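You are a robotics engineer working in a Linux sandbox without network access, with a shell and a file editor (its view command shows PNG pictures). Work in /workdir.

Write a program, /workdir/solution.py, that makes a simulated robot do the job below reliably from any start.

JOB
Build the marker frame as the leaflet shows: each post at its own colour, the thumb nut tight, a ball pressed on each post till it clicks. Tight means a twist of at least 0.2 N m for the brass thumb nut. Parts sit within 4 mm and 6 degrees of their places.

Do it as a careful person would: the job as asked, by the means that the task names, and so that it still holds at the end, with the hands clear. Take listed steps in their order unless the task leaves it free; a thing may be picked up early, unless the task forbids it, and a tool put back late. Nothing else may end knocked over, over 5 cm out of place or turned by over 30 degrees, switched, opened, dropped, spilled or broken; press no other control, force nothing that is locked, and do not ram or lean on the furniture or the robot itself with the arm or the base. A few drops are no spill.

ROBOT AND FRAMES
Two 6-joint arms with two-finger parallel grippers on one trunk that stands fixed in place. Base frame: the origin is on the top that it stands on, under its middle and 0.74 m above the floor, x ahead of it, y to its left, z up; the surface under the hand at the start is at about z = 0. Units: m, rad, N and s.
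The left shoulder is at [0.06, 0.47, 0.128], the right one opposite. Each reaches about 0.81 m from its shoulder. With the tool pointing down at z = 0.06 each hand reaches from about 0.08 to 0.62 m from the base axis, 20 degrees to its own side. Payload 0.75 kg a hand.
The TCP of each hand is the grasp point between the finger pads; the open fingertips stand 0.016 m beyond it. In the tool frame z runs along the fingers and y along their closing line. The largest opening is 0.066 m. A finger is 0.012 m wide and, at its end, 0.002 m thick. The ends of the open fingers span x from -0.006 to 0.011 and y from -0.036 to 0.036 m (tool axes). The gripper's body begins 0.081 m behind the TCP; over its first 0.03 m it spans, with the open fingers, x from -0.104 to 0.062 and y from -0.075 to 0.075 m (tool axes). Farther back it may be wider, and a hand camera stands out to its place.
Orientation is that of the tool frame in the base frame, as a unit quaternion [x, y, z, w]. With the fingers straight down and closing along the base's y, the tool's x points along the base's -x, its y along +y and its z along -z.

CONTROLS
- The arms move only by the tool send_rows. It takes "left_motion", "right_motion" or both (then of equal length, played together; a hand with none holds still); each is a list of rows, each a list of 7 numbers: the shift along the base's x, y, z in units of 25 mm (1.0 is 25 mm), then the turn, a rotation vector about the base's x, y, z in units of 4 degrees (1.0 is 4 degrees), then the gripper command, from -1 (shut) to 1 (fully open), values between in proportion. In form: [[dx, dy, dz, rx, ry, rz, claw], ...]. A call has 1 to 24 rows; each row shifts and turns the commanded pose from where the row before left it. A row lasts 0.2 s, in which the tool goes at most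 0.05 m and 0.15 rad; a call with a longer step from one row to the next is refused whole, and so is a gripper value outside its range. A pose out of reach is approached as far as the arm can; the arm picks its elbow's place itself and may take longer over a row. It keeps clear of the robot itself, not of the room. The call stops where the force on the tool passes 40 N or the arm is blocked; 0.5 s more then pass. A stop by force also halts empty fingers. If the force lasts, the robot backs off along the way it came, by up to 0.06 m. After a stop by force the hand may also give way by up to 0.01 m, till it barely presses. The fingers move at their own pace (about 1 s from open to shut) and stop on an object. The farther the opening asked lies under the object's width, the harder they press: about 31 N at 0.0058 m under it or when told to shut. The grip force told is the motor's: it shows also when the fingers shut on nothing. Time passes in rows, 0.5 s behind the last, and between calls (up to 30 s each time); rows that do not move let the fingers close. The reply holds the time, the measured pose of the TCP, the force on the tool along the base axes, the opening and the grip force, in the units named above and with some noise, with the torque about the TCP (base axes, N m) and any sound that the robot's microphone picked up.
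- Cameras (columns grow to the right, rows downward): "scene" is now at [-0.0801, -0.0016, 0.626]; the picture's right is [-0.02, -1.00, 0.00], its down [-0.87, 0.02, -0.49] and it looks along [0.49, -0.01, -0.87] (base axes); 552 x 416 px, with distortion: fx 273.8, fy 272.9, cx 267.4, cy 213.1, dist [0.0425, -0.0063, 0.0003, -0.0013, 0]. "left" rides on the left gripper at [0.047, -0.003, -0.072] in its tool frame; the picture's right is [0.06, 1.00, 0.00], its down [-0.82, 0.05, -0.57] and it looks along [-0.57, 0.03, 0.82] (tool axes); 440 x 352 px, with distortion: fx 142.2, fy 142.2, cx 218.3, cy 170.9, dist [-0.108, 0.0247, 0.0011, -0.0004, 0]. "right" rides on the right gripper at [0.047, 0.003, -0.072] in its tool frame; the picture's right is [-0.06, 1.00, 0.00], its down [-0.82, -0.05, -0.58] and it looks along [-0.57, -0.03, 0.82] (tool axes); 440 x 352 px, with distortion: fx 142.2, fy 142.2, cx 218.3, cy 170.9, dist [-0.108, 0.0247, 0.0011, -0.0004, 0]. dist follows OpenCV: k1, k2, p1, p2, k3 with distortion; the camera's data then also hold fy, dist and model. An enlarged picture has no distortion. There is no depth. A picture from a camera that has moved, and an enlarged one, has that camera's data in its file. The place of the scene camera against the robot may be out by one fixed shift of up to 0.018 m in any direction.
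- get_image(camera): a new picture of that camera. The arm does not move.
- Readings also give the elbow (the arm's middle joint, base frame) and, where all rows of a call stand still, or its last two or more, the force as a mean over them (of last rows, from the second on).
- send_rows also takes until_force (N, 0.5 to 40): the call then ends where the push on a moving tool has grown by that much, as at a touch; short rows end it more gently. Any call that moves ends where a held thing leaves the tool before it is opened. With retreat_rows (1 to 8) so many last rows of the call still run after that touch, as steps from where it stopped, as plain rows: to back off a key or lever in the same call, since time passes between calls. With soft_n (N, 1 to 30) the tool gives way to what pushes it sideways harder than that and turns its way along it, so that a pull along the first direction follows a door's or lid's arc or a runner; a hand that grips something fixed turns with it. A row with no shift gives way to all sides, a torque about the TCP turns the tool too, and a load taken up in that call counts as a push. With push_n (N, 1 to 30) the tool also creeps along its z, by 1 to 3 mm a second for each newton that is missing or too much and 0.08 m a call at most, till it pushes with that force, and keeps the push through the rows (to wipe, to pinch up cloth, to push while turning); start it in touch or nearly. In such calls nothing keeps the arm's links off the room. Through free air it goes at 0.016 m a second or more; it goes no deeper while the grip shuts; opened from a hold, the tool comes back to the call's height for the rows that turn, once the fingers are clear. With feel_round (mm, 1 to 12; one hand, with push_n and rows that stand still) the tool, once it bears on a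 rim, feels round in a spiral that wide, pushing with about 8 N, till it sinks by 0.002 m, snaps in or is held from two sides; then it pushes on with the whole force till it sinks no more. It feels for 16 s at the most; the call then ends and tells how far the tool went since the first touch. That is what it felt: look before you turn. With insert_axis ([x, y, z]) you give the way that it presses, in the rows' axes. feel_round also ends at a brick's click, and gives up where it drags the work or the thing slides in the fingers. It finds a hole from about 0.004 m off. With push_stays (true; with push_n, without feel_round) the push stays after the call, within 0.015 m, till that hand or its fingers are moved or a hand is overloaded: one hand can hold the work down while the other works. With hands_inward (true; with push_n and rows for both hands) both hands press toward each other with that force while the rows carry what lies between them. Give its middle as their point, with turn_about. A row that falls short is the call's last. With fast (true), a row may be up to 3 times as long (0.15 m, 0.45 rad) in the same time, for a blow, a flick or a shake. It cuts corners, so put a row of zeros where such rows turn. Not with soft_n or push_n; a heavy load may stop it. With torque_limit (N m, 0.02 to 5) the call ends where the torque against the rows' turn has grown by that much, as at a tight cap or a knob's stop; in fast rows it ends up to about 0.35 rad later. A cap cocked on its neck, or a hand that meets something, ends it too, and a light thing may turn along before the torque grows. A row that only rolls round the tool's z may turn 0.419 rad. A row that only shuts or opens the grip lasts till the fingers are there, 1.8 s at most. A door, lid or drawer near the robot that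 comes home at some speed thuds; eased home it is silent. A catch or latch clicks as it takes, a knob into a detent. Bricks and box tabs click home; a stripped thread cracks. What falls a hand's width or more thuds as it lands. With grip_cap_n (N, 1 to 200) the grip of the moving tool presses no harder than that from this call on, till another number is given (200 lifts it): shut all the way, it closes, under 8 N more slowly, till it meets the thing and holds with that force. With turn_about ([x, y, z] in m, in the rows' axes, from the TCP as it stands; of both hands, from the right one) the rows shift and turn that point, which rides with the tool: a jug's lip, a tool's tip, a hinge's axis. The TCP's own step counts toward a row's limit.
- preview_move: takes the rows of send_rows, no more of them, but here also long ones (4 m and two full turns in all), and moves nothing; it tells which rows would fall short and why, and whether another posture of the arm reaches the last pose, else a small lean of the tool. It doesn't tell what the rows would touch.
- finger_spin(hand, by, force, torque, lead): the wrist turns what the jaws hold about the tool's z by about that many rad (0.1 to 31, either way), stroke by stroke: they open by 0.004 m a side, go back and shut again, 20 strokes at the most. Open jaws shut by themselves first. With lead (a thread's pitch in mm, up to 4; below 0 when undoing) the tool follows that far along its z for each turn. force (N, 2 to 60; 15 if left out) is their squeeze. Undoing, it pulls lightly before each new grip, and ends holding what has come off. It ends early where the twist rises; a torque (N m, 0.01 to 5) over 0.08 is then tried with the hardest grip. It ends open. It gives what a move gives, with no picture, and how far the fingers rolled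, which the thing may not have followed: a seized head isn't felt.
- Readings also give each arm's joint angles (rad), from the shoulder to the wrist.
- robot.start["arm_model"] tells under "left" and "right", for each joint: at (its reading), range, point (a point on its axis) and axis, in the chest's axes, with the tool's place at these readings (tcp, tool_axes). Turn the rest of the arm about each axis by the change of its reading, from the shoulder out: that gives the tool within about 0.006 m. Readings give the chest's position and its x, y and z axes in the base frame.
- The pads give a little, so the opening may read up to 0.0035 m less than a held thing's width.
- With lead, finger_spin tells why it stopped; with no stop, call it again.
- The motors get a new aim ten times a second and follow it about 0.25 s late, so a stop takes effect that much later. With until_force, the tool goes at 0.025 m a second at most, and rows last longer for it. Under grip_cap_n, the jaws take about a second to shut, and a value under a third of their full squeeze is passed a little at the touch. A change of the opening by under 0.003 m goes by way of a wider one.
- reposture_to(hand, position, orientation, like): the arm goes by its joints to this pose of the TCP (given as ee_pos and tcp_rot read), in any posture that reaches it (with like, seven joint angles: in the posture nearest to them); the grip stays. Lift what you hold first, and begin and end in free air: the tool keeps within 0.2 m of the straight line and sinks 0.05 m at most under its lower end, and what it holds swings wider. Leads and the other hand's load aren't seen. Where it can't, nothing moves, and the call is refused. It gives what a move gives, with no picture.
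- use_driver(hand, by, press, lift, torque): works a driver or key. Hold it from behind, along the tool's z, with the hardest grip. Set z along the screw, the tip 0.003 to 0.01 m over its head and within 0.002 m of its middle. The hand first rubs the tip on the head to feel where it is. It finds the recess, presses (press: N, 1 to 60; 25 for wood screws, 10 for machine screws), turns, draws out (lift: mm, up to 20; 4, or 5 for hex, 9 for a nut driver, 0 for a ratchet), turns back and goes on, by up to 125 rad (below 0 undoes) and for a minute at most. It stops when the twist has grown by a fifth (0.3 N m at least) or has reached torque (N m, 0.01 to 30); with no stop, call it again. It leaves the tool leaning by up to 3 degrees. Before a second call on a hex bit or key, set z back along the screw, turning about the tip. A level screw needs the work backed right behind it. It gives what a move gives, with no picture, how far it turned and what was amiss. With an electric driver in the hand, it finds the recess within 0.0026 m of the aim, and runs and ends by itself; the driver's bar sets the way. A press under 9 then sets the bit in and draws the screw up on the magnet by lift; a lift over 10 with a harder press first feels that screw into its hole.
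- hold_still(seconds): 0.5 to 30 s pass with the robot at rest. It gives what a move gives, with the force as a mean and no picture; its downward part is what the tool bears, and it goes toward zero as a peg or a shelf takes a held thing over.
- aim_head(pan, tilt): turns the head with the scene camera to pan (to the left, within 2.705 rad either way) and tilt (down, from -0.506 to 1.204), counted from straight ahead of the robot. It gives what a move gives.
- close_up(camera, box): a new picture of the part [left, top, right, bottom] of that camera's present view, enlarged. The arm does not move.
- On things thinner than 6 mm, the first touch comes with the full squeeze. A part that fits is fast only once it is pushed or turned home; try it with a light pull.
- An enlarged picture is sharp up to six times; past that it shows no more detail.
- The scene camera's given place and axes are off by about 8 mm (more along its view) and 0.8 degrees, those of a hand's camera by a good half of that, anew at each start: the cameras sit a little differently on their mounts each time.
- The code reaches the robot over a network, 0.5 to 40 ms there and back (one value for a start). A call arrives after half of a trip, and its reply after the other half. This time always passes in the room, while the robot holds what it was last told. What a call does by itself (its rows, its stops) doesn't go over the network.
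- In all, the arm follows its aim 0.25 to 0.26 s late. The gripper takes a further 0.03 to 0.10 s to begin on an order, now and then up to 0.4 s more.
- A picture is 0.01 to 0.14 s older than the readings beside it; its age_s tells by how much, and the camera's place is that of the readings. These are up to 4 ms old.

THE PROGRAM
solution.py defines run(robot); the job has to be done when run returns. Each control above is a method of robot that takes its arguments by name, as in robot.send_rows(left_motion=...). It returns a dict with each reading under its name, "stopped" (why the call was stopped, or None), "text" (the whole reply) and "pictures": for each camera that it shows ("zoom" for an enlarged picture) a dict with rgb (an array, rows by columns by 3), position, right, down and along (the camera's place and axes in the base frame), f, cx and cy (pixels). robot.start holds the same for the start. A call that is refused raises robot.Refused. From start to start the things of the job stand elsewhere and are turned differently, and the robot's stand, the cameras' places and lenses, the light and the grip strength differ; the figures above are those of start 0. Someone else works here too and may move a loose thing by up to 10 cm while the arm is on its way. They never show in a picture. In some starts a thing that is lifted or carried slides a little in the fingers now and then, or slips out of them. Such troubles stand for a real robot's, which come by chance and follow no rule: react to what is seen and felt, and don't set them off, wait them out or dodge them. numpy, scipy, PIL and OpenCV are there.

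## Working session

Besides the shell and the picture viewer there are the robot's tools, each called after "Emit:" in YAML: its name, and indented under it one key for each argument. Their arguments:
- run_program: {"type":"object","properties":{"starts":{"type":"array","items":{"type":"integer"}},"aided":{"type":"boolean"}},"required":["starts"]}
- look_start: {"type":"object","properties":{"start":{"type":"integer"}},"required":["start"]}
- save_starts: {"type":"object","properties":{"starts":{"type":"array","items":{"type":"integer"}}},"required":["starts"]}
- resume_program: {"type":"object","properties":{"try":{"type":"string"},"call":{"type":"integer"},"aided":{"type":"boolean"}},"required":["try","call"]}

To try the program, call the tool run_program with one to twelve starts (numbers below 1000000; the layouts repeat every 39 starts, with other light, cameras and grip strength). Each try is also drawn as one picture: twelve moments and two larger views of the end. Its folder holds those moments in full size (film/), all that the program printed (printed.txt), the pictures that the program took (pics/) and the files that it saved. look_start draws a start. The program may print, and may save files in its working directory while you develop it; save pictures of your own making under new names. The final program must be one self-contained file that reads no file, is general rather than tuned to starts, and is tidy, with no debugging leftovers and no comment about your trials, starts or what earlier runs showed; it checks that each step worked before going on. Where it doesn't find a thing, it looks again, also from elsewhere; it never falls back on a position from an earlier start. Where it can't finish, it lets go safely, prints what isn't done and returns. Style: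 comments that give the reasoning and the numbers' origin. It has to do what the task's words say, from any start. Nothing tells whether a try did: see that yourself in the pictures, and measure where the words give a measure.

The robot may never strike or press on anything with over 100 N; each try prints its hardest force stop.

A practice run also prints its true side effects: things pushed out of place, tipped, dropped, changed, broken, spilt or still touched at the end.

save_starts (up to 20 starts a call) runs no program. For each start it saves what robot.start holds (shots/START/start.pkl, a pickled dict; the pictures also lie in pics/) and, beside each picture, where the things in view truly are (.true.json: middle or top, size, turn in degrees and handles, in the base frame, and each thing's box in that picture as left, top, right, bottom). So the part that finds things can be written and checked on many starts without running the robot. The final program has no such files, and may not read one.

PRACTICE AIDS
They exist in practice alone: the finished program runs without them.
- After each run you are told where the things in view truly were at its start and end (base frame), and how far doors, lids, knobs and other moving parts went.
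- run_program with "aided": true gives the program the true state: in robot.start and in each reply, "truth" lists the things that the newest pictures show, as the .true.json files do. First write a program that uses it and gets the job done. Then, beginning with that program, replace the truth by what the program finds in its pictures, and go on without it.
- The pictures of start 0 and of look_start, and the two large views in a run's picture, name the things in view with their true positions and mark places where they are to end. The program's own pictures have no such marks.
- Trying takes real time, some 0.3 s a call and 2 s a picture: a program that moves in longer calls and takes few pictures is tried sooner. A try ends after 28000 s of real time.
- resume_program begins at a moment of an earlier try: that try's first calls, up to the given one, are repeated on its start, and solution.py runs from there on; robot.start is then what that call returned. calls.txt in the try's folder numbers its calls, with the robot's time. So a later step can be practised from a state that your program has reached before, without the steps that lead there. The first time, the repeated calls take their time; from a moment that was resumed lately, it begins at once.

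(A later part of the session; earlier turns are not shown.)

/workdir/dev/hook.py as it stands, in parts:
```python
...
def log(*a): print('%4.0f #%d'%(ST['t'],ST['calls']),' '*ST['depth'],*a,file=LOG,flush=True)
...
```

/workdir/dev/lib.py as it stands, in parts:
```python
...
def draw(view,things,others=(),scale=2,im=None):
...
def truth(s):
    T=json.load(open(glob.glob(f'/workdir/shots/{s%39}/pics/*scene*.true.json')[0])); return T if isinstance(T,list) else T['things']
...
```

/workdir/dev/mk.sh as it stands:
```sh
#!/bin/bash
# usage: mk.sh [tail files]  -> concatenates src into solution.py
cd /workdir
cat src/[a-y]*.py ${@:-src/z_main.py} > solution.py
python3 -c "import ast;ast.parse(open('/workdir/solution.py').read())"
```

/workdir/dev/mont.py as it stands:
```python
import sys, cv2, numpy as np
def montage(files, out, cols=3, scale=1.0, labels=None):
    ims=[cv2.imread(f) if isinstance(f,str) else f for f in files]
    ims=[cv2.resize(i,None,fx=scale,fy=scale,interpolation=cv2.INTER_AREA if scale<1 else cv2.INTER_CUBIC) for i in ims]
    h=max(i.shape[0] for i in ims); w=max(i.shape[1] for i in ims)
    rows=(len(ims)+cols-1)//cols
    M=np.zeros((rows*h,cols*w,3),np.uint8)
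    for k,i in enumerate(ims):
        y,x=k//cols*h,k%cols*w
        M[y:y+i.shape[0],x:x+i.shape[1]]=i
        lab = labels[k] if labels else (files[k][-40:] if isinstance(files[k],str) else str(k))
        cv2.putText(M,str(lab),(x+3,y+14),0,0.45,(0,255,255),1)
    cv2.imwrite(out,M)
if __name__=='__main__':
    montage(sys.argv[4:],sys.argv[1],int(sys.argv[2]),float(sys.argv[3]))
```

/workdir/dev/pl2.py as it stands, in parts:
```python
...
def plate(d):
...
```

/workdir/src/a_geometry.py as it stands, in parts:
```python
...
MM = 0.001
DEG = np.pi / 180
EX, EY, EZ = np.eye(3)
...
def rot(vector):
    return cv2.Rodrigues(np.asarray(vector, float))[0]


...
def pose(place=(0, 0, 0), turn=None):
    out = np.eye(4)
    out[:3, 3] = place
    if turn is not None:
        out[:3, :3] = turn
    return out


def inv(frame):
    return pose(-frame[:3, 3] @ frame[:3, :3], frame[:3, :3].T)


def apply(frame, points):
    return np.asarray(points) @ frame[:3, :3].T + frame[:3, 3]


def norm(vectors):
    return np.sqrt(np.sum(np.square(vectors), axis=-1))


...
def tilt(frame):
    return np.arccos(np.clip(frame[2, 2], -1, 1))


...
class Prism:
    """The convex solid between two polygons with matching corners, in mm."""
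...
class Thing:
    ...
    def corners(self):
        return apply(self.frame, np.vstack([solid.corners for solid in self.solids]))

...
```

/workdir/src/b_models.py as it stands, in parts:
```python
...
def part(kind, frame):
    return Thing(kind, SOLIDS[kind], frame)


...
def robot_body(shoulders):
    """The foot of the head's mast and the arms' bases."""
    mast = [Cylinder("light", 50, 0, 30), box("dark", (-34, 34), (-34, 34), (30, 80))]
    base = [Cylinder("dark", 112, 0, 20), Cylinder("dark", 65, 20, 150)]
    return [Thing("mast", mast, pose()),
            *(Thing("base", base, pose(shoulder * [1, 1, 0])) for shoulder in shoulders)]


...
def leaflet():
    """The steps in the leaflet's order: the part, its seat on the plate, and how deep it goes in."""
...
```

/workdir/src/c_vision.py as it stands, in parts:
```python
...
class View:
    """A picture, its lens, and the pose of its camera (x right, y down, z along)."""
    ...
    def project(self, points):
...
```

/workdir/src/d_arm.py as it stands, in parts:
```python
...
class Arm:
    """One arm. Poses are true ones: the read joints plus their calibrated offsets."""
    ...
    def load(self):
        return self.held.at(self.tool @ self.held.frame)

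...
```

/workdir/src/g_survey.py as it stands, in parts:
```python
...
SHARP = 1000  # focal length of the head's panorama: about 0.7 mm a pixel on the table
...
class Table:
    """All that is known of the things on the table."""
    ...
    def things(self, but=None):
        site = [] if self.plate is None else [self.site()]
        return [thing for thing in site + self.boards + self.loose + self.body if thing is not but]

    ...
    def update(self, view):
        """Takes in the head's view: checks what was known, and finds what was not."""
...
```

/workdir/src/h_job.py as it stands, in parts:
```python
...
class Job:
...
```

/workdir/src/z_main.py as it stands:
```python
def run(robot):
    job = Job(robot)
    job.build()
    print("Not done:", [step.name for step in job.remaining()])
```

Emit:
run_program:
  starts: [2,6,9,12,14,19,21,24,26,30,32,33]
  aided: true

```text
start 2: the program ran to its end; ended at 111 s after 100 calls; force stops 0; side effects: none; picture: runs/013_start2/film.png
truly, at the start (base frame, m): marker plate middle [0.286, 0.047, 0.055], turned -95.0 degrees; bubble level middle [0.363, 0.238, 0.009], turned -103.0 degrees; cross bar middle [0.419, -0.196, 0.015], turned -72.0 degrees; medium blue post middle [0.19, 0.303, 0.04], turned -80.0 degrees; short yellow post middle [0.182, 0.347, 0.03], turned -80.0 degrees; long red post middle [0.286, 0.275, 0.05], turned -80.0 degrees; medium blue post middle [0.278, 0.319, 0.04], turned -80.0 degrees; short yellow post middle [0.198, 0.259, 0.03], turned -80.0 degrees; long red post middle [0.27, 0.363, 0.05], turned -80.0 degrees; brass thumb nut middle [0.195, -0.327, 0.013], turned 175.0 degrees; marker ball middle [0.105, 0.026, 0.015], turned 20.0 degrees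; marker ball middle [0.065, -0.156, 0.015], turned 115.0 degrees; marker ball middle [0.099, -0.27, 0.015], turned -152.0 degrees; marker ball middle [0.27, -0.132, 0.025], turned -93.0 degrees; marker ball middle [0.267, -0.182, 0.025], turned -93.0 degrees; marker ball middle [0.264, -0.232, 0.025], turned -93.0 degrees
truly, at the end (base frame, m): marker plate middle [0.286, 0.047, 0.055], turned -95.0 degrees; bubble level middle [0.363, 0.238, 0.009], turned -103.0 degrees; cross bar middle [0.419, -0.196, 0.015], turned -72.0 degrees; medium blue post middle [0.19, 0.303, 0.04], turned -80.0 degrees; short yellow post middle [0.182, 0.347, 0.03], turned -80.0 degrees; long red post middle [0.286, 0.275, 0.05], turned -80.0 degrees; medium blue post middle [0.278, 0.319, 0.04], turned -80.0 degrees; short yellow post middle [0.198, 0.259, 0.03], turned -80.0 degrees; long red post middle [0.27, 0.363, 0.05], turned -80.0 degrees; brass thumb nut middle [0.195, -0.327, 0.013], turned 175.0 degrees; marker ball middle [0.105, 0.026, 0.015], turned 20.0 degrees; marker ball middle [0.065, -0.156, 0.015], turned 115.0 degrees; marker ball middle [0.099, -0.27, 0.015], turned -152.0 degrees; marker ball middle [0.27, -0.132, 0.025], turned -93.0 degrees; marker ball middle [0.267, -0.182, 0.025], turned -93.0 degrees; marker ball middle [0.264, -0.232, 0.025], turned -93.0 degrees

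start 6: the program ran to its end; ended at 111 s after 106 calls; force stops 0; side effects: none; picture: runs/013_start6/film.png
truly, at the start (base frame, m): marker plate middle [0.217, 0.029, 0.055], turned 173.0 degrees; bubble level middle [0.3, 0.185, 0.027], turned -126.0 degrees; cross bar middle [0.41, -0.253, 0.015], turned -105.0 degrees; medium blue post middle [0.232, 0.298, 0.04], turned -99.0 degrees; short yellow post middle [0.239, 0.343, 0.03], turned -99.0 degrees; long red post middle [0.313, 0.24, 0.05], turned -99.0 degrees; medium blue post middle [0.321, 0.284, 0.04], turned -99.0 degrees; short yellow post middle [0.225, 0.254, 0.03], turned -99.0 degrees; long red post middle [0.328, 0.329, 0.05], turned -99.0 degrees; brass thumb nut middle [0.242, -0.395, 0.007], turned 137.0 degrees; marker ball middle [0.144, -0.091, 0.015], turned 125.0 degrees; marker ball middle [0.07, -0.102, 0.015], turned 137.0 degrees; marker ball middle [0.105, -0.235, 0.015], turned 48.0 degrees; marker ball middle [0.306, -0.133, 0.025], turned 24.0 degrees; marker ball middle [0.28, -0.182, 0.025], turned -88.0 degrees; marker ball middle [0.282, -0.231, 0.025], turned -88.0 degrees
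truly, at the end (base frame, m): marker plate middle [0.217, 0.029, 0.055], turned 173.0 degrees; bubble level middle [0.3, 0.185, 0.027], turned -126.0 degrees; cross bar middle [0.41, -0.253, 0.015], turned -105.0 degrees; medium blue post middle [0.232, 0.298, 0.04], turned -99.0 degrees; short yellow post middle [0.239, 0.343, 0.03], turned -99.0 degrees; long red post middle [0.313, 0.24, 0.05], turned -99.0 degrees; medium blue post middle [0.321, 0.284, 0.04], turned -99.0 degrees; short yellow post middle [0.225, 0.254, 0.03], turned -99.0 degrees; long red post middle [0.328, 0.329, 0.05], turned -99.0 degrees; brass thumb nut middle [0.242, -0.395, 0.007], turned 137.0 degrees; marker ball middle [0.144, -0.091, 0.015], turned 125.0 degrees; marker ball middle [0.07, -0.102, 0.015], turned 137.0 degrees; marker ball middle [0.105, -0.235, 0.015], turned 48.0 degrees; marker ball middle [0.306, -0.133, 0.025], turned 24.0 degrees; marker ball middle [0.28, -0.182, 0.025], turned -88.0 degrees; marker ball middle [0.282, -0.231, 0.025], turned -88.0 degrees

start 9: the program ran to its end; ended at 109 s after 122 calls; force stops 0; side effects: none; picture: runs/013_start9/film.png
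truly, at the start (base frame, m): marker plate middle [0.321, 0.12, 0.055], turned -9.0 degrees; bubble level middle [0.247, 0.497, 0.009], turned 118.0 degrees; cross bar middle [0.388, -0.089, 0.023], turned 48.0 degrees; medium blue post middle [0.168, 0.36, 0.04], turned -95.0 degrees; short yellow post middle [0.172, 0.405, 0.03], turned -95.0 degrees; long red post middle [0.253, 0.307, 0.05], turned -95.0 degrees; medium blue post middle [0.257, 0.352, 0.04], turned -95.0 degrees; short yellow post middle [0.164, 0.315, 0.03], turned -95.0 degrees; long red post middle [0.261, 0.397, 0.05], turned -95.0 degrees; brass thumb nut middle [0.181, -0.262, 0.007], turned -124.0 degrees; marker ball middle [0.182, 0.083, 0.015], turned 85.0 degrees; marker ball middle [0.114, -0.116, 0.015], turned -38.0 degrees; marker ball middle [0.228, -0.133, 0.025], turned -52.0 degrees; marker ball middle [0.298, -0.01, 0.025], turned -93.0 degrees; marker ball middle [0.296, -0.059, 0.025], turned -93.0 degrees; marker ball middle [0.293, -0.109, 0.025], turned -93.0 degrees
truly, at the end (base frame, m): marker plate middle [0.321, 0.12, 0.055], turned -9.0 degrees; bubble level middle [0.247, 0.497, 0.009], turned 118.0 degrees; cross bar middle [0.388, -0.089, 0.023], turned 48.0 degrees; medium blue post middle [0.168, 0.36, 0.04], turned -95.0 degrees; short yellow post middle [0.172, 0.405, 0.03], turned -95.0 degrees; long red post middle [0.253, 0.307, 0.05], turned -95.0 degrees; medium blue post middle [0.257, 0.352, 0.04], turned -95.0 degrees; short yellow post middle [0.164, 0.315, 0.03], turned -95.0 degrees; long red post middle [0.261, 0.397, 0.05], turned -95.0 degrees; brass thumb nut middle [0.181, -0.262, 0.007], turned -124.0 degrees; marker ball middle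 [0.182, 0.083, 0.015], turned 85.0 degrees; marker ball middle [0.114, -0.116, 0.015], turned -38.0 degrees; marker ball middle [0.228, -0.133, 0.025], turned -52.0 degrees; marker ball middle [0.298, -0.01, 0.025], turned -93.0 degrees; marker ball middle [0.296, -0.059, 0.025], turned -93.0 degrees; marker ball middle [0.293, -0.109, 0.025], turned -93.0 degrees

start 12: the program ran to its end; ended at 112 s after 106 calls; force stops 0; side effects: none; picture: runs/013_start12/film.png
truly, at the start (base frame, m): marker plate middle [0.289, 0.24, 0.055], turned -89.0 degrees; bubble level middle [0.393, 0.251, 0.009], turned -3.0 degrees; cross bar middle [0.117, 0.17, 0.015], turned 40.0 degrees; medium blue post middle [0.254, 0.538, 0.04], turned -112.0 degrees; short yellow post middle [0.271, 0.579, 0.03], turned -112.0 degrees; long red post middle [0.32, 0.462, 0.05], turned -112.0 degrees; medium blue post middle [0.337, 0.503, 0.04], turned -112.0 degrees; short yellow post middle [0.237, 0.496, 0.03], turned -112.0 degrees; long red post middle [0.354, 0.545, 0.05], turned -112.0 degrees; brass thumb nut middle [0.313, -0.086, 0.017], turned -48.0 degrees; marker ball middle [0.207, 0.025, 0.015], turned -158.0 degrees; marker ball middle [0.08, 0.027, 0.015], turned -124.0 degrees; marker ball middle [0.092, -0.031, 0.015], turned -79.0 degrees; marker ball middle [0.35, 0.1, 0.025], turned -175.0 degrees; marker ball middle [0.34, 0.031, 0.025], turned -97.0 degrees; marker ball middle [0.349, -0.045, 0.025], turned -13.0 degrees
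truly, at the end (base frame, m): marker plate middle [0.289, 0.24, 0.055], turned -89.0 degrees; bubble level middle [0.393, 0.251, 0.009], turned -3.0 degrees; cross bar middle [0.117, 0.17, 0.015], turned 40.0 degrees; medium blue post middle [0.254, 0.538, 0.04], turned -112.0 degrees; short yellow post middle [0.271, 0.579, 0.03], turned -112.0 degrees; long red post middle [0.32, 0.462, 0.05], turned -112.0 degrees; medium blue post middle [0.337, 0.503, 0.04], turned -112.0 degrees; short yellow post middle [0.237, 0.496, 0.03], turned -112.0 degrees; long red post middle [0.354, 0.545, 0.05], turned -112.0 degrees; brass thumb nut middle [0.313, -0.086, 0.017], turned -48.0 degrees; marker ball middle [0.207, 0.025, 0.015], turned -158.0 degrees; marker ball middle [0.08, 0.027, 0.015], turned -124.0 degrees; marker ball middle [0.092, -0.031, 0.015], turned -79.0 degrees; marker ball middle [0.35, 0.1, 0.025], turned -175.0 degrees; marker ball middle [0.34, 0.031, 0.025], turned -97.0 degrees; marker ball middle [0.349, -0.045, 0.025], turned -13.0 degrees

start 14: the program ran to its end; ended at 115 s after 120 calls; force stops 0; side effects: none; picture: runs/013_start14/film.png
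truly, at the start (base frame, m): marker plate middle [0.345, 0.127, 0.055], turned -66.0 degrees; bubble level middle [0.272, 0.475, 0.009], turned -27.0 degrees; cross bar middle [0.403, -0.173, 0.022], turned -30.0 degrees; medium blue post middle [0.23, 0.375, 0.04], turned -90.0 degrees; short yellow post middle [0.23, 0.42, 0.03], turned -90.0 degrees; long red post middle [0.32, 0.33, 0.05], turned -90.0 degrees; medium blue post middle [0.32, 0.375, 0.04], turned -90.0 degrees; short yellow post middle [0.23, 0.33, 0.03], turned -90.0 degrees; long red post middle [0.32, 0.42, 0.05], turned -90.0 degrees; brass thumb nut middle [0.266, -0.307, 0.007], turned -126.0 degrees; marker ball middle [0.111, 0.046, 0.015], turned 176.0 degrees; marker ball middle [0.172, -0.11, 0.015], turned -20.0 degrees; marker ball middle [0.244, -0.198, 0.025], turned -85.0 degrees; marker ball middle [0.285, -0.094, 0.025], turned -85.0 degrees; marker ball middle [0.29, -0.144, 0.025], turned -85.0 degrees; marker ball middle [0.294, -0.194, 0.025], turned -85.0 degrees
truly, at the end (base frame, m): marker plate middle [0.345, 0.127, 0.055], turned -66.0 degrees; bubble level middle [0.272, 0.475, 0.009], turned -27.0 degrees; cross bar middle [0.403, -0.173, 0.022], turned -30.0 degrees; medium blue post middle [0.23, 0.375, 0.04], turned -90.0 degrees; short yellow post middle [0.23, 0.42, 0.03], turned -90.0 degrees; long red post middle [0.32, 0.33, 0.05], turned -90.0 degrees; medium blue post middle [0.32, 0.375, 0.04], turned -90.0 degrees; short yellow post middle [0.23, 0.33, 0.03], turned -90.0 degrees; long red post middle [0.32, 0.42, 0.05], turned -90.0 degrees; brass thumb nut middle [0.266, -0.307, 0.007], turned -126.0 degrees; marker ball middle [0.111, 0.046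, 0.015], turned 176.0 degrees; marker ball middle [0.172, -0.11, 0.015], turned -20.0 degrees; marker ball middle [0.244, -0.198, 0.025], turned -85.0 degrees; marker ball middle [0.285, -0.094, 0.025], turned -85.0 degrees; marker ball middle [0.29, -0.144, 0.025], turned -85.0 degrees; marker ball middle [0.294, -0.194, 0.025], turned -85.0 degrees

start 19: the program ran to its end; ended at 118 s after 105 calls; force stops 0; side effects: none; picture: runs/013_start19/film.png
truly, at the start (base frame, m): marker plate middle [0.18, 0.018, 0.055], turned 149.0 degrees; bubble level middle [0.346, 0.158, 0.009], turned 118.0 degrees; cross bar middle [0.355, -0.122, 0.015], turned 92.0 degrees; medium blue post middle [0.192, 0.291, 0.04], turned -70.0 degrees; short yellow post middle [0.176, 0.333, 0.03], turned -70.0 degrees; long red post middle [0.292, 0.279, 0.05], turned -70.0 degrees; medium blue post middle [0.276, 0.322, 0.04], turned -70.0 degrees; short yellow post middle [0.207, 0.248, 0.03], turned -70.0 degrees; long red post middle [0.26, 0.364, 0.05], turned -70.0 degrees; brass thumb nut middle [0.079, -0.323, 0.007], turned 61.0 degrees; marker ball middle [0.055, -0.124, 0.015], turned 2.0 degrees; marker ball middle [0.118, -0.182, 0.013], turned -41.0 degrees; marker ball middle [0.088, -0.247, 0.015], turned -89.0 degrees; marker ball middle [0.207, -0.129, 0.025], turned 158.0 degrees; marker ball middle [0.22, -0.2, 0.025], turned -90.0 degrees; marker ball middle [0.196, -0.263, 0.025], turned -64.0 degrees
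truly, at the end (base frame, m): marker plate middle [0.18, 0.018, 0.055], turned 149.0 degrees; bubble level middle [0.346, 0.158, 0.009], turned 118.0 degrees; cross bar middle [0.355, -0.122, 0.015], turned 92.0 degrees; medium blue post middle [0.192, 0.291, 0.04], turned -70.0 degrees; short yellow post middle [0.176, 0.333, 0.03], turned -70.0 degrees; long red post middle [0.292, 0.279, 0.05], turned -70.0 degrees; medium blue post middle [0.276, 0.322, 0.04], turned -70.0 degrees; short yellow post middle [0.207, 0.248, 0.03], turned -70.0 degrees; long red post middle [0.26, 0.364, 0.05], turned -70.0 degrees; brass thumb nut middle [0.079, -0.323, 0.007], turned 61.0 degrees; marker ball middle [0.055, -0.124, 0.015], turned 2.0 degrees; marker ball middle [0.118, -0.182, 0.013], turned -41.0 degrees; marker ball middle [0.088, -0.247, 0.015], turned -89.0 degrees; marker ball middle [0.207, -0.129, 0.025], turned 158.0 degrees; marker ball middle [0.22, -0.2, 0.025], turned -90.0 degrees; marker ball middle [0.196, -0.263, 0.025], turned -64.0 degrees

start 21: the program ran to its end; ended at 115 s after 117 calls; force stops 0; side effects: none; picture: runs/013_start21/film.png
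truly, at the start (base frame, m): marker plate middle [0.261, 0.065, 0.055], turned -1.0 degrees; bubble level middle [0.156, 0.263, 0.027], turned 26.0 degrees; cross bar middle [0.073, -0.159, 0.015], turned 133.0 degrees; medium blue post middle [0.156, 0.328, 0.04], turned -122.0 degrees; short yellow post middle [0.18, 0.366, 0.03], turned -122.0 degrees; long red post middle [0.208, 0.242, 0.05], turned -122.0 degrees; medium blue post middle [0.232, 0.281, 0.04], turned -122.0 degrees; short yellow post middle [0.132, 0.29, 0.03], turned -122.0 degrees; long red post middle [0.256, 0.319, 0.05], turned -122.0 degrees; brass thumb nut middle [0.171, -0.298, 0.007], turned 146.0 degrees; marker ball middle [0.131, -0.004, 0.015], turned 44.0 degrees; marker ball middle [0.295, -0.124, 0.025], turned -81.0 degrees; marker ball middle [0.303, -0.174, 0.025], turned -81.0 degrees; marker ball middle [0.336, -0.067, 0.025], turned -81.0 degrees; marker ball middle [0.345, -0.116, 0.025], turned -81.0 degrees; marker ball middle [0.353, -0.165, 0.025], turned -81.0 degrees
truly, at the end (base frame, m): marker plate middle [0.261, 0.065, 0.055], turned -1.0 degrees; bubble level middle [0.156, 0.263, 0.027], turned 26.0 degrees; cross bar middle [0.073, -0.159, 0.015], turned 133.0 degrees; medium blue post middle [0.156, 0.328, 0.04], turned -122.0 degrees; short yellow post middle [0.18, 0.366, 0.03], turned -122.0 degrees; long red post middle [0.208, 0.242, 0.05], turned -122.0 degrees; medium blue post middle [0.232, 0.281, 0.04], turned -122.0 degrees; short yellow post middle [0.132, 0.29, 0.03], turned -122.0 degrees; long red post middle [0.256, 0.319, 0.05], turned -122.0 degrees; brass thumb nut middle [0.171, -0.298, 0.007], turned 146.0 degrees; marker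 ball middle [0.131, -0.004, 0.015], turned 44.0 degrees; marker ball middle [0.295, -0.124, 0.025], turned -81.0 degrees; marker ball middle [0.303, -0.174, 0.025], turned -81.0 degrees; marker ball middle [0.336, -0.067, 0.025], turned -81.0 degrees; marker ball middle [0.345, -0.116, 0.025], turned -81.0 degrees; marker ball middle [0.353, -0.165, 0.025], turned -81.0 degrees

start 24: the program ran to its end; ended at 108 s after 101 calls; force stops 0; side effects: none; picture: runs/013_start24/film.png
truly, at the start (base frame, m): marker plate middle [0.204, 0.24, 0.055], turned -78.0 degrees; bubble level middle [0.256, 0.592, 0.009], turned -103.0 degrees; cross bar middle [0.443, -0.07, 0.015], turned 102.0 degrees; medium blue post middle [0.239, 0.476, 0.04], turned -91.0 degrees; short yellow post middle [0.239, 0.521, 0.03], turned -91.0 degrees; long red post middle [0.328, 0.429, 0.05], turned -91.0 degrees; medium blue post middle [0.329, 0.474, 0.04], turned -91.0 degrees; short yellow post middle [0.238, 0.431, 0.03], turned -91.0 degrees; long red post middle [0.329, 0.519, 0.05], turned -91.0 degrees; brass thumb nut middle [0.099, -0.035, 0.007], turned -56.0 degrees; marker ball middle [0.008, 0.136, 0.015], turned 100.0 degrees; marker ball middle [0.153, 0.023, 0.015], turned -30.0 degrees; marker ball middle [0.162, -0.087, 0.015], turned -54.0 degrees; marker ball middle [0.25, 0.06, 0.025], turned 90.0 degrees; marker ball middle [0.27, 0.0, 0.025], turned -90.0 degrees; marker ball middle [0.299, -0.084, 0.025], turned -52.0 degrees
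truly, at the end (base frame, m): marker plate middle [0.204, 0.24, 0.055], turned -78.0 degrees; bubble level middle [0.256, 0.592, 0.009], turned -103.0 degrees; cross bar middle [0.443, -0.07, 0.015], turned 102.0 degrees; medium blue post middle [0.239, 0.476, 0.04], turned -91.0 degrees; short yellow post middle [0.239, 0.521, 0.03], turned -91.0 degrees; long red post middle [0.328, 0.429, 0.05], turned -91.0 degrees; medium blue post middle [0.329, 0.474, 0.04], turned -91.0 degrees; short yellow post middle [0.238, 0.431, 0.03], turned -91.0 degrees; long red post middle [0.329, 0.519, 0.05], turned -91.0 degrees; brass thumb nut middle [0.099, -0.035, 0.007], turned -56.0 degrees; marker ball middle [0.008, 0.136, 0.015], turned 100.0 degrees; marker ball middle [0.153, 0.023, 0.015], turned -30.0 degrees; marker ball middle [0.162, -0.087, 0.015], turned -54.0 degrees; marker ball middle [0.25, 0.06, 0.025], turned 90.0 degrees; marker ball middle [0.27, 0.0, 0.025], turned -90.0 degrees; marker ball middle [0.299, -0.084, 0.025], turned -52.0 degrees

start 26: the program ran to its end; ended at 102 s after 97 calls; force stops 0; side effects: none; picture: runs/013_start26/film.png
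truly, at the start (base frame, m): marker plate middle [0.275, 0.245, 0.055], turned -174.0 degrees; bubble level middle [0.142, 0.37, 0.009], turned 143.0 degrees; cross bar middle [0.429, 0.067, 0.015], turned 82.0 degrees; medium blue post middle [0.273, 0.48, 0.04], turned -55.0 degrees; short yellow post middle [0.247, 0.517, 0.03], turned -55.0 degrees; long red post middle [0.372, 0.495, 0.05], turned -55.0 degrees; medium blue post middle [0.346, 0.532, 0.04], turned -55.0 degrees; short yellow post middle [0.298, 0.443, 0.03], turned -55.0 degrees; long red post middle [0.321, 0.569, 0.05], turned -55.0 degrees; brass thumb nut middle [0.266, -0.188, 0.007], turned -39.0 degrees; marker ball middle [0.047, 0.183, 0.015], turned 160.0 degrees; marker ball middle [0.071, 0.079, 0.015], turned -2.0 degrees; marker ball middle [0.082, 0.019, 0.015], turned -98.0 degrees; marker ball middle [0.267, 0.055, 0.025], turned -89.0 degrees; marker ball middle [0.269, 0.005, 0.025], turned -89.0 degrees; marker ball middle [0.27, -0.045, 0.025], turned -89.0 degrees
truly, at the end (base frame, m): marker plate middle [0.275, 0.245, 0.055], turned -174.0 degrees; bubble level middle [0.142, 0.37, 0.009], turned 143.0 degrees; cross bar middle [0.429, 0.067, 0.015], turned 82.0 degrees; medium blue post middle [0.273, 0.48, 0.04], turned -55.0 degrees; short yellow post middle [0.247, 0.517, 0.03], turned -55.0 degrees; long red post middle [0.372, 0.495, 0.05], turned -55.0 degrees; medium blue post middle [0.346, 0.532, 0.04], turned -55.0 degrees; short yellow post middle [0.298, 0.443, 0.03], turned -55.0 degrees; long red post middle [0.321, 0.569, 0.05], turned -55.0 degrees; brass thumb nut middle [0.266, -0.188, 0.007], turned -39.0 degrees; marker ball middle [0.047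, 0.183, 0.015], turned 160.0 degrees; marker ball middle [0.071, 0.079, 0.015], turned -2.0 degrees; marker ball middle [0.082, 0.019, 0.015], turned -98.0 degrees; marker ball middle [0.267, 0.055, 0.025], turned -89.0 degrees; marker ball middle [0.269, 0.005, 0.025], turned -89.0 degrees; marker ball middle [0.27, -0.045, 0.025], turned -89.0 degrees

start 30: the program ran to its end; ended at 114 s after 119 calls; force stops 0; side effects: none; picture: runs/013_start30/film.png
truly, at the start (base frame, m): marker plate middle [0.197, 0.009, 0.055], turned -27.0 degrees; bubble level middle [0.416, 0.181, 0.009], turned 131.0 degrees; cross bar middle [0.071, -0.232, 0.015], turned 103.0 degrees; medium blue post middle [0.206, 0.261, 0.04], turned -83.0 degrees; short yellow post middle [0.2, 0.306, 0.03], turned -83.0 degrees; long red post middle [0.301, 0.227, 0.05], turned -83.0 degrees; medium blue post middle [0.295, 0.272, 0.04], turned -83.0 degrees; short yellow post middle [0.211, 0.216, 0.03], turned -83.0 degrees; long red post middle [0.29, 0.317, 0.05], turned -83.0 degrees; brass thumb nut middle [0.168, -0.254, 0.007], turned -64.0 degrees; marker ball middle [0.169, -0.185, 0.015], turned -53.0 degrees; marker ball middle [0.253, -0.197, 0.025], turned -96.0 degrees; marker ball middle [0.193, -0.239, 0.014], turned -168.0 degrees; marker ball middle [0.308, -0.153, 0.025], turned -96.0 degrees; marker ball middle [0.303, -0.203, 0.025], turned -96.0 degrees; marker ball middle [0.291, -0.302, 0.025], turned -132.0 degrees
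truly, at the end (base frame, m): marker plate middle [0.197, 0.009, 0.055], turned -27.0 degrees; bubble level middle [0.416, 0.181, 0.009], turned 131.0 degrees; cross bar middle [0.071, -0.232, 0.015], turned 103.0 degrees; medium blue post middle [0.206, 0.261, 0.04], turned -83.0 degrees; short yellow post middle [0.2, 0.306, 0.03], turned -83.0 degrees; long red post middle [0.301, 0.227, 0.05], turned -83.0 degrees; medium blue post middle [0.295, 0.272, 0.04], turned -83.0 degrees; short yellow post middle [0.211, 0.216, 0.03], turned -83.0 degrees; long red post middle [0.29, 0.317, 0.05], turned -83.0 degrees; brass thumb nut middle [0.168, -0.254, 0.007], turned -64.0 degrees; marker ball middle [0.169, -0.185, 0.015], turned -53.0 degrees; marker ball middle [0.253, -0.197, 0.025], turned -96.0 degrees; marker ball middle [0.193, -0.239, 0.014], turned -168.0 degrees; marker ball middle [0.308, -0.153, 0.025], turned -96.0 degrees; marker ball middle [0.303, -0.203, 0.025], turned -96.0 degrees; marker ball middle [0.291, -0.302, 0.025], turned -132.0 degrees

start 32: the program ran to its end; ended at 106 s after 110 calls; force stops 0; side effects: none; picture: runs/013_start32/film.png
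truly, at the start (base frame, m): marker plate middle [0.271, 0.133, 0.055], turned -154.0 degrees; bubble level middle [0.356, -0.027, 0.019], turned 154.0 degrees; cross bar middle [0.263, -0.282, 0.015], turned -173.0 degrees; medium blue post middle [0.266, 0.371, 0.04], turned -77.0 degrees; short yellow post middle [0.256, 0.415, 0.03], turned -77.0 degrees; long red post middle [0.364, 0.348, 0.05], turned -77.0 degrees; medium blue post middle [0.354, 0.392, 0.04], turned -77.0 degrees; short yellow post middle [0.277, 0.327, 0.03], turned -77.0 degrees; long red post middle [0.344, 0.435, 0.05], turned -77.0 degrees; brass thumb nut middle [0.265, -0.201, 0.017], turned -88.0 degrees; marker ball middle [0.064, 0.082, 0.015], turned -165.0 degrees; marker ball middle [0.09, -0.035, 0.015], turned -130.0 degrees; marker ball middle [0.238, -0.147, 0.025], turned -88.0 degrees; marker ball middle [0.232, -0.022, 0.025], turned 36.0 degrees; marker ball middle [0.286, -0.095, 0.025], turned -88.0 degrees; marker ball middle [0.288, -0.145, 0.025], turned -88.0 degrees
truly, at the end (base frame, m): marker plate middle [0.271, 0.133, 0.055], turned -154.0 degrees; bubble level middle [0.356, -0.027, 0.019], turned 154.0 degrees; cross bar middle [0.263, -0.282, 0.015], turned -173.0 degrees; medium blue post middle [0.266, 0.371, 0.04], turned -77.0 degrees; short yellow post middle [0.256, 0.415, 0.03], turned -77.0 degrees; long red post middle [0.364, 0.348, 0.05], turned -77.0 degrees; medium blue post middle [0.354, 0.392, 0.04], turned -77.0 degrees; short yellow post middle [0.277, 0.327, 0.03], turned -77.0 degrees; long red post middle [0.344, 0.435, 0.05], turned -77.0 degrees; brass thumb nut middle [0.265, -0.201, 0.017], turned -88.0 degrees; marker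 ball middle [0.064, 0.082, 0.015], turned -165.0 degrees; marker ball middle [0.09, -0.035, 0.015], turned -130.0 degrees; marker ball middle [0.238, -0.147, 0.025], turned -88.0 degrees; marker ball middle [0.232, -0.022, 0.025], turned 36.0 degrees; marker ball middle [0.286, -0.095, 0.025], turned -88.0 degrees; marker ball middle [0.288, -0.145, 0.025], turned -88.0 degrees

start 33: the program ran to its end; ended at 109 s after 119 calls; force stops 0; side effects: none; picture: runs/013_start33/film.png
truly, at the start (base frame, m): marker plate middle [0.293, -0.017, 0.055], turned 11.0 degrees; bubble level middle [0.146, 0.097, 0.009], turned 60.0 degrees; cross bar middle [0.418, -0.349, 0.024], turned -55.0 degrees; medium blue post middle [0.286, 0.316, 0.04], turned -120.0 degrees; short yellow post middle [0.308, 0.355, 0.03], turned -120.0 degrees; long red post middle [0.342, 0.233, 0.05], turned -120.0 degrees; medium blue post middle [0.364, 0.272, 0.04], turned -120.0 degrees; short yellow post middle [0.264, 0.277, 0.03], turned -120.0 degrees; long red post middle [0.386, 0.311, 0.05], turned -120.0 degrees; brass thumb nut middle [0.188, -0.349, 0.007], turned -97.0 degrees; marker ball middle [0.257, -0.19, 0.025], turned -82.0 degrees; marker ball middle [0.146, -0.158, 0.015], turned 161.0 degrees; marker ball middle [0.182, -0.217, 0.015], turned 31.0 degrees; marker ball middle [0.307, -0.184, 0.025], turned -82.0 degrees; marker ball middle [0.313, -0.233, 0.025], turned -82.0 degrees; marker ball middle [0.32, -0.283, 0.025], turned -82.0 degrees
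truly, at the end (base frame, m): marker plate middle [0.293, -0.017, 0.055], turned 11.0 degrees; bubble level middle [0.146, 0.097, 0.009], turned 60.0 degrees; cross bar middle [0.418, -0.349, 0.024], turned -55.0 degrees; medium blue post middle [0.286, 0.316, 0.04], turned -120.0 degrees; short yellow post middle [0.308, 0.355, 0.03], turned -120.0 degrees; long red post middle [0.342, 0.233, 0.05], turned -120.0 degrees; medium blue post middle [0.364, 0.272, 0.04], turned -120.0 degrees; short yellow post middle [0.264, 0.277, 0.03], turned -120.0 degrees; long red post middle [0.386, 0.311, 0.05], turned -120.0 degrees; brass thumb nut middle [0.188, -0.349, 0.007], turned -97.0 degrees; marker ball middle [0.257, -0.19, 0.025], turned -82.0 degrees; marker ball middle [0.146, -0.158, 0.015], turned 161.0 degrees; marker ball middle [0.182, -0.217, 0.015], turned 31.0 degrees; marker ball middle [0.307, -0.184, 0.025], turned -82.0 degrees; marker ball middle [0.313, -0.233, 0.025], turned -82.0 degrees; marker ball middle [0.32, -0.283, 0.025], turned -82.0 degrees
```

```bash
cd /workdir
for d in runs/013_*; do echo $d $(grep -E "find_mount" $d/log.txt | grep -o "sup [0-9.]*" | tr '\n' ' ') plate $(grep sight_plate $d/log.txt | grep -o "sup [0-9.]*" | cut -c5- | awk 'NR%2==0' | tr '\n' ' ') $(grep " cal " $d/log.txt | tail -1 | cut -d'l' -f2); done; grep -v survey runs/013_start2/log.txt | cut -c1-150 | tail -12; tail -3 runs/013_start2/calls.txt
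```

```text
runs/013_start12 sup 1.00 sup 1.00 plate 0.90 0.83 0.94 0.93 0.88 0.96 0.71 0.90 [0.3 0.3 0.2 0.3 1.5 0.8 0.4 0.4]
runs/013_start14 sup 1.00 sup 1.00 plate 0.89 0.84 0.95 0.92 0.97 0.95 0.85 0.96 [0.4 1. 1.1 1.2 0.2 0.9 0.6 1. ]
runs/013_start19 sup 1.00 sup 1.00 plate 0.87 0.90 0.88 0.91 0.87 0.93 0.88 0.84 [0.7 0.3 0.3 0.8 0.5 0.3 0.3 0.6]
runs/013_start2 sup 1.00 sup 1.00 plate 0.93 0.85 0.94 0.96 0.86 0.97 0.89 0.90 [0.5 0.2 0.5 0.8 0.3 0.3 0.3 0.3]
runs/013_start21 sup 1.00 sup 1.00 plate 0.92 0.90 0.89 0.88 0.89 0.90 0.81 0.85 [0.6 0.3 0.2 0.6 0.3 0.3 0.2 0.3]
runs/013_start24 sup 1.00 sup 1.00 plate 0.86 0.80 0.90 0.89 0.80 0.91 0.74 0.77 [3.3 0.5 1.7 1.5 2.1 1.7 0.9 1.7]
runs/013_start26 sup 1.00 sup 1.00 plate 0.86 0.87 0.93 0.87 0.81 0.95 0.71 0.82 [0.5 0.6 0.9 1.5 0.7 0.5 0.5 0.9]
runs/013_start30 sup 1.00 sup 1.00 plate 0.92 0.92 0.92 0.88 0.91 0.96 0.92 0.85 [0.3 0.7 0.5 0.8 0.4 0.4 0.2 0.5]
runs/013_start32 sup 1.00 sup 1.00 plate 0.82 0.85 0.87 0.82 0.82 0.90 0.82 0.84 [0.4 0.2 0.3 0.6 0.3 0.4 0.2 0.4]
runs/013_start33 sup 1.00 sup 1.00 plate 0.92 0.88 0.88 0.91 0.92 0.93 0.83 0.89 [0.3 0.8 1. 0.6 0.2 0.5 0.7 0.7]
runs/013_start6 sup 1.00 sup 1.00 plate 0.85 0.93 0.87 0.87 0.90 0.92 0.92 0.91 [1.1 0.5 0.8 1.8 0.3 0.9 0.5 1.2]
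runs/013_start9 sup 1.00 sup 1.00 plate 0.98 0.88 0.92 0.98 0.94 0.97 0.86 0.89 [0.3 0.3 0.2 0.9 0.2 0.3 0.6 0.5]
  84 #62  cal [0.4 0.2 0.6 0.9 2.1 1.9]
  92 #68  sight_plate plate[278  37   7] t3 sup 0.89 n 255 [6.5 1.2 7.  0.5 3.3 1.2] o015
  92 #68  sight_plate plate[278  37   7] t3 sup 0.89 n 255 [ 0. -0.  0.  0.  0.  0.] o016
  92 #68  cal [0.4 0.2 0.6 0.8 2.3 2.6 3.7]
 101 #74  sight_plate plate[280  37  -1] t1 sup 0.90 n 287 [ 2.2 -2.4 -1.5  0.7  0.7  0.4] o017
 101 #74  sight_plate plate[280  37  -1] t1 sup 0.90 n 287 [-0.  0. -0.  0.  0.  0.] o018
 101 #74  cal [0.4 0.3 0.7 1.2 1.6 2.5 2.2 1.5]
 110 #78  find_mount fingers[ 12   1 -11] t0 sup 1.00 n 104 [-0.1 -0.2 -0.1 -0.1 -0.5  0.2] o019
 110 #78  cal [0.5 0.2 0.5 0.8 0.3 0.3 0.3 0.3]
 110 #89  left [-0.4  0.1 -0.3  0.5 -1.4  0.4] [ 2.8 -1.5 -3.8  0.3  0.3 -0.1] [ 96.7 101.3 102.2]
 110 #89  right [ 1.   0.1 -0.4 -3.1 -0.8  1.5] [-13.   -1.4  10.7  -0.1   0.5  -0.2] [ 98.7 100.7 100.6]
 110 #100  o020
98 111.2 s close_up
99 111.2 s close_up
100 111.3 s close_up
```

```bash
cd /workdir && cat >> dev/lib.py <<'E'
NAMES={'bubble level':'level','long red post':'red','marker ball':'ball','brass thumb nut':'nut','cross bar':'bar','medium blue post':'blue','short yellow post':'yellow','marker plate':'plate'}
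MID={'level':9,'red':46,'blue':36,'yellow':26,'ball':-2.5,'nut':7,'bar':15,'plate':55}
def mid(t): return apply(t.frame,MID[t.kind]*MM*EZ+(t.kind=='bar')*.0187*EX)
def brief(t): return '%s%s t%.0f'%(t.kind,np.int32(np.round(t.place*1000)),tilt(t.frame)/DEG)
class Fake:
    def __init__(s,S): s.start={**S['start'],'pictures':{k:{**p,'rgb':np.zeros((352,440,3) if k in('left','right') else (416,552,3),np.uint8)} for k,p in S['cam'].items()}}
def restore(f):
    S=pickle.load(open(f,'rb')); r=Fake(S); j=Job.__new__(Job); j.arms=[Arm(r,s) for s in('left','right')]
    for a,d in zip(j.arms,S['arms']): vars(a).update(d); a.held=a.held and part(*a.held)
    j.steps=leaflet(); t=j.table=Table(robot_body([a.shoulder for a in j.arms])); t.plate=S['plate']; t.built=[j.steps[i] for i in S['built']]
    t.loose=[part(*x) for x in S['loose']]; t.boards=[Thing(k,[Prism('wood',c[:4]/MM,c[4:]/MM)],F) for k,c,F in S['boards']]; t.clutter=np.float32(S['clutter']/500); j.failed=[]; j.tight=S['tight']
    return j
def pano(d):
    F,m=pickle.load(open(d+'/pano.pkl','rb')); rgb=cv2.imread(d+'/pano.png')[:,:,::-1]
    v=View(dict(rgb=rgb[:9,:9],f=SHARP,cx=m[0]+.5,cy=m[1]+.5,right=F[:3,0],down=F[:3,1],along=F[:3,2],position=F[:3,3])); v.rgb=np.float32(rgb); v.size=np.array(rgb.shape[1::-1]); return v
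def score(s,T):
    tr=[t for t in truth(s) if t['name'] in NAMES]; p=tr[0]; M=pose([*p['centre'][:2],0],rot(EZ*p['yaw']*DEG))@inv(T.plate); left=list(T.loose); out=[]; worst=0
    for t in tr[1:]:
        k=NAMES[t['name']]; c=[x for x in left if x.kind==k and norm(apply(M,mid(x))-t['centre'])<.009]
        if not c: out.append('MISS %s%s'%(k,t['centre'])); continue
        left.remove(c[0]); worst=max(worst,norm(apply(M,mid(c[0]))-t['centre']))
        if abs(tilt(c[0].frame)/DEG-t['tilt'])>5: out.append('TILT %s true %d'%(brief(c[0]),t['tilt']))
    return 'worst %.1f '%(worst*1000)+'; '.join(out+['EXTRA '+brief(x) for x in left])
def crop(im):
    m=np.argwhere(im.any(2)); return im[m[:,0].min():m[:,0].max()]
E
cat > dev/s2.py <<'E'
from lib import *
import multiprocessing as mp
cv2.setNumThreads(1)
def one(d):
    s=int(d.split('start')[1]); j=restore(sorted(glob.glob(d+'/s*.pkl'))[0]); T=j.table; T.loose=[]; v=pano(d); t0=time.time(); T.update(v); t1=time.time()
    cv2.imwrite(f'/workdir/view/p{s}.jpg',crop(draw(v,T.things(),(),1)))
    return '%d %.0fs %s %s'%(s,t1-t0,[(b.kind,*np.int32(b.solids[0].corners[2,:2]*2000).tolist()) for b in T.boards],score(s,T))
ds=[d for d in sorted(glob.glob('/workdir/runs/*/pano.png')) if len(sys.argv)<2 or d[:-9].split('start')[1] in sys.argv[1:]]
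with mp.Pool(2) as p:
    for r in p.imap(one,[d[:-9] for d in ds]): print(r)
E
cd dev && OMP_NUM_THREADS=1 python3 s2.py
```

```text
12 16s [('tray', 208, 152), ('rack', 187, 142)] worst 2.1 MISS blue[0.254, 0.538, 0.04]; MISS yellow[0.271, 0.579, 0.03]; MISS red[0.32, 0.462, 0.05]; MISS yellow[0.237, 0.496, 0.03]; MISS red[0.354, 0.545, 0.05]; EXTRA red[315 454  23] t92; EXTRA red[371 560   5] t90; EXTRA blue[244 522  23] t89; EXTRA yellow[224 479  23] t91; EXTRA yellow[263 564  23] t89; EXTRA ball[ 16 -42  12] t125
14 13s [('tray', 150, 208), ('rack', 182, 140)] worst 1.5 MISS red[0.32, 0.42, 0.05]; EXTRA red[310 412  23] t90; EXTRA yellow[158 675   5] t90; EXTRA yellow[ 18 653   5] t91
19 14s [('tray', 206, 148), ('rack', 149, 182)] worst 2.7 MISS yellow[0.207, 0.248, 0.03]; TILT ball[ 124 -183   12] t73 true 144
2 12s [('tray', 208, 150), ('rack', 147, 182)] worst 5.1 TILT ball[110  26  12] t72 true 0
21 16s [('tray', 152, 208), ('rack', 187, 141)] worst 5.7 TILT ball[135  -4  12] t72 true 0; TILT ball[ 300 -125   22] t73 true 0; EXTRA yellow[ 22 624   5] t90
24 13s [('tray', 151, 208), ('rack', 184, 140)] worst 4.6 MISS yellow[0.239, 0.521, 0.03]; MISS red[0.328, 0.429, 0.05]; MISS red[0.329, 0.519, 0.05]; TILT ball[161  25  12] t72 true 0; TILT ball[173 -84  12] t72 true 0; EXTRA red[320 521  23] t90; EXTRA red[315 426  23] t90
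26 11s [('tray', 151, 208), ('rack', 153, 181)] worst 3.2 MISS yellow[0.298, 0.443, 0.03]; MISS red[0.321, 0.569, 0.05]; MISS ball[0.071, 0.079, 0.015]; EXTRA red[329 588   5] t91; EXTRA yellow[279 430  23] t90
30 13s [('tray', 209, 151), ('rack', 145, 183)] worst 5.7 TILT level[416 183  18] t179 true 0; MISS yellow[0.211, 0.216, 0.03]
32 18s [('tray', 152, 208), ('rack', 151, 182)] worst 1.8 MISS ball[0.064, 0.082, 0.015]; MISS ball[0.09, -0.035, 0.015]; MISS ball[0.232, -0.022, 0.025]
33 15s [('tray', 151, 209), ('rack', 188, 143)] worst 2.9 MISS yellow[0.308, 0.355, 0.03]
6 9s [('tray', 150, 209), ('rack', 182, 143)] worst 4.9 MISS level[0.3, 0.185, 0.027]; EXTRA ball[ 21 -40  12] t125
9 14s [('tray', 209, 151), ('rack', 186, 142)] worst 5.5 TILT ball[ 117 -117   12] t73 true 0; EXTRA yellow[168 675   5] t90; EXTRA yellow[ 25 653   5] t90; EXTRA ball[ 438 -515   12] t127
```

```bash
cd /workdir && cat > dev/s3.py <<'E'
from lib import *
# crops round true places: s kind index
ims=[];lab=[]
for a in sys.argv[1:]:
    s,x,y,z,*r=map(float,a.split(',')); s=int(s); d=glob.glob(f'/workdir/runs/*_start{s}/pano.png')[0][:-9]; j=restore(sorted(glob.glob(d+'/s*.pkl'))[0]); v=pano(d); p=truth(s)[0]
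    M=j.table.plate@inv(pose([*p['centre'][:2],0],rot(EZ*p['yaw']*DEG))); c=np.int32(v.project(apply(M,np.array([x,y,z])*MM))); r=int(r[0]) if r else 40
    im=np.uint8(v.rgb[c[1]-r:c[1]+r,c[0]-r:c[0]+r,::-1]); ims.append(cv2.resize(im,(300,300),interpolation=cv2.INTER_CUBIC)); lab.append(a)
montage(ims,'/workdir/view/a.png',4,1,lab)
E
cd dev && python3 s3.py 12,290,520,40,150 24,280,480,40,150 19,207,248,30,50 30,211,216,30,50 2,105,26,15 21,295,-124,25 24,153,23,15 32,64,82,15 32,232,-22,25 19,118,-182,13 6,300,185,27 30,416,181,9
```

```text
(no output)
```

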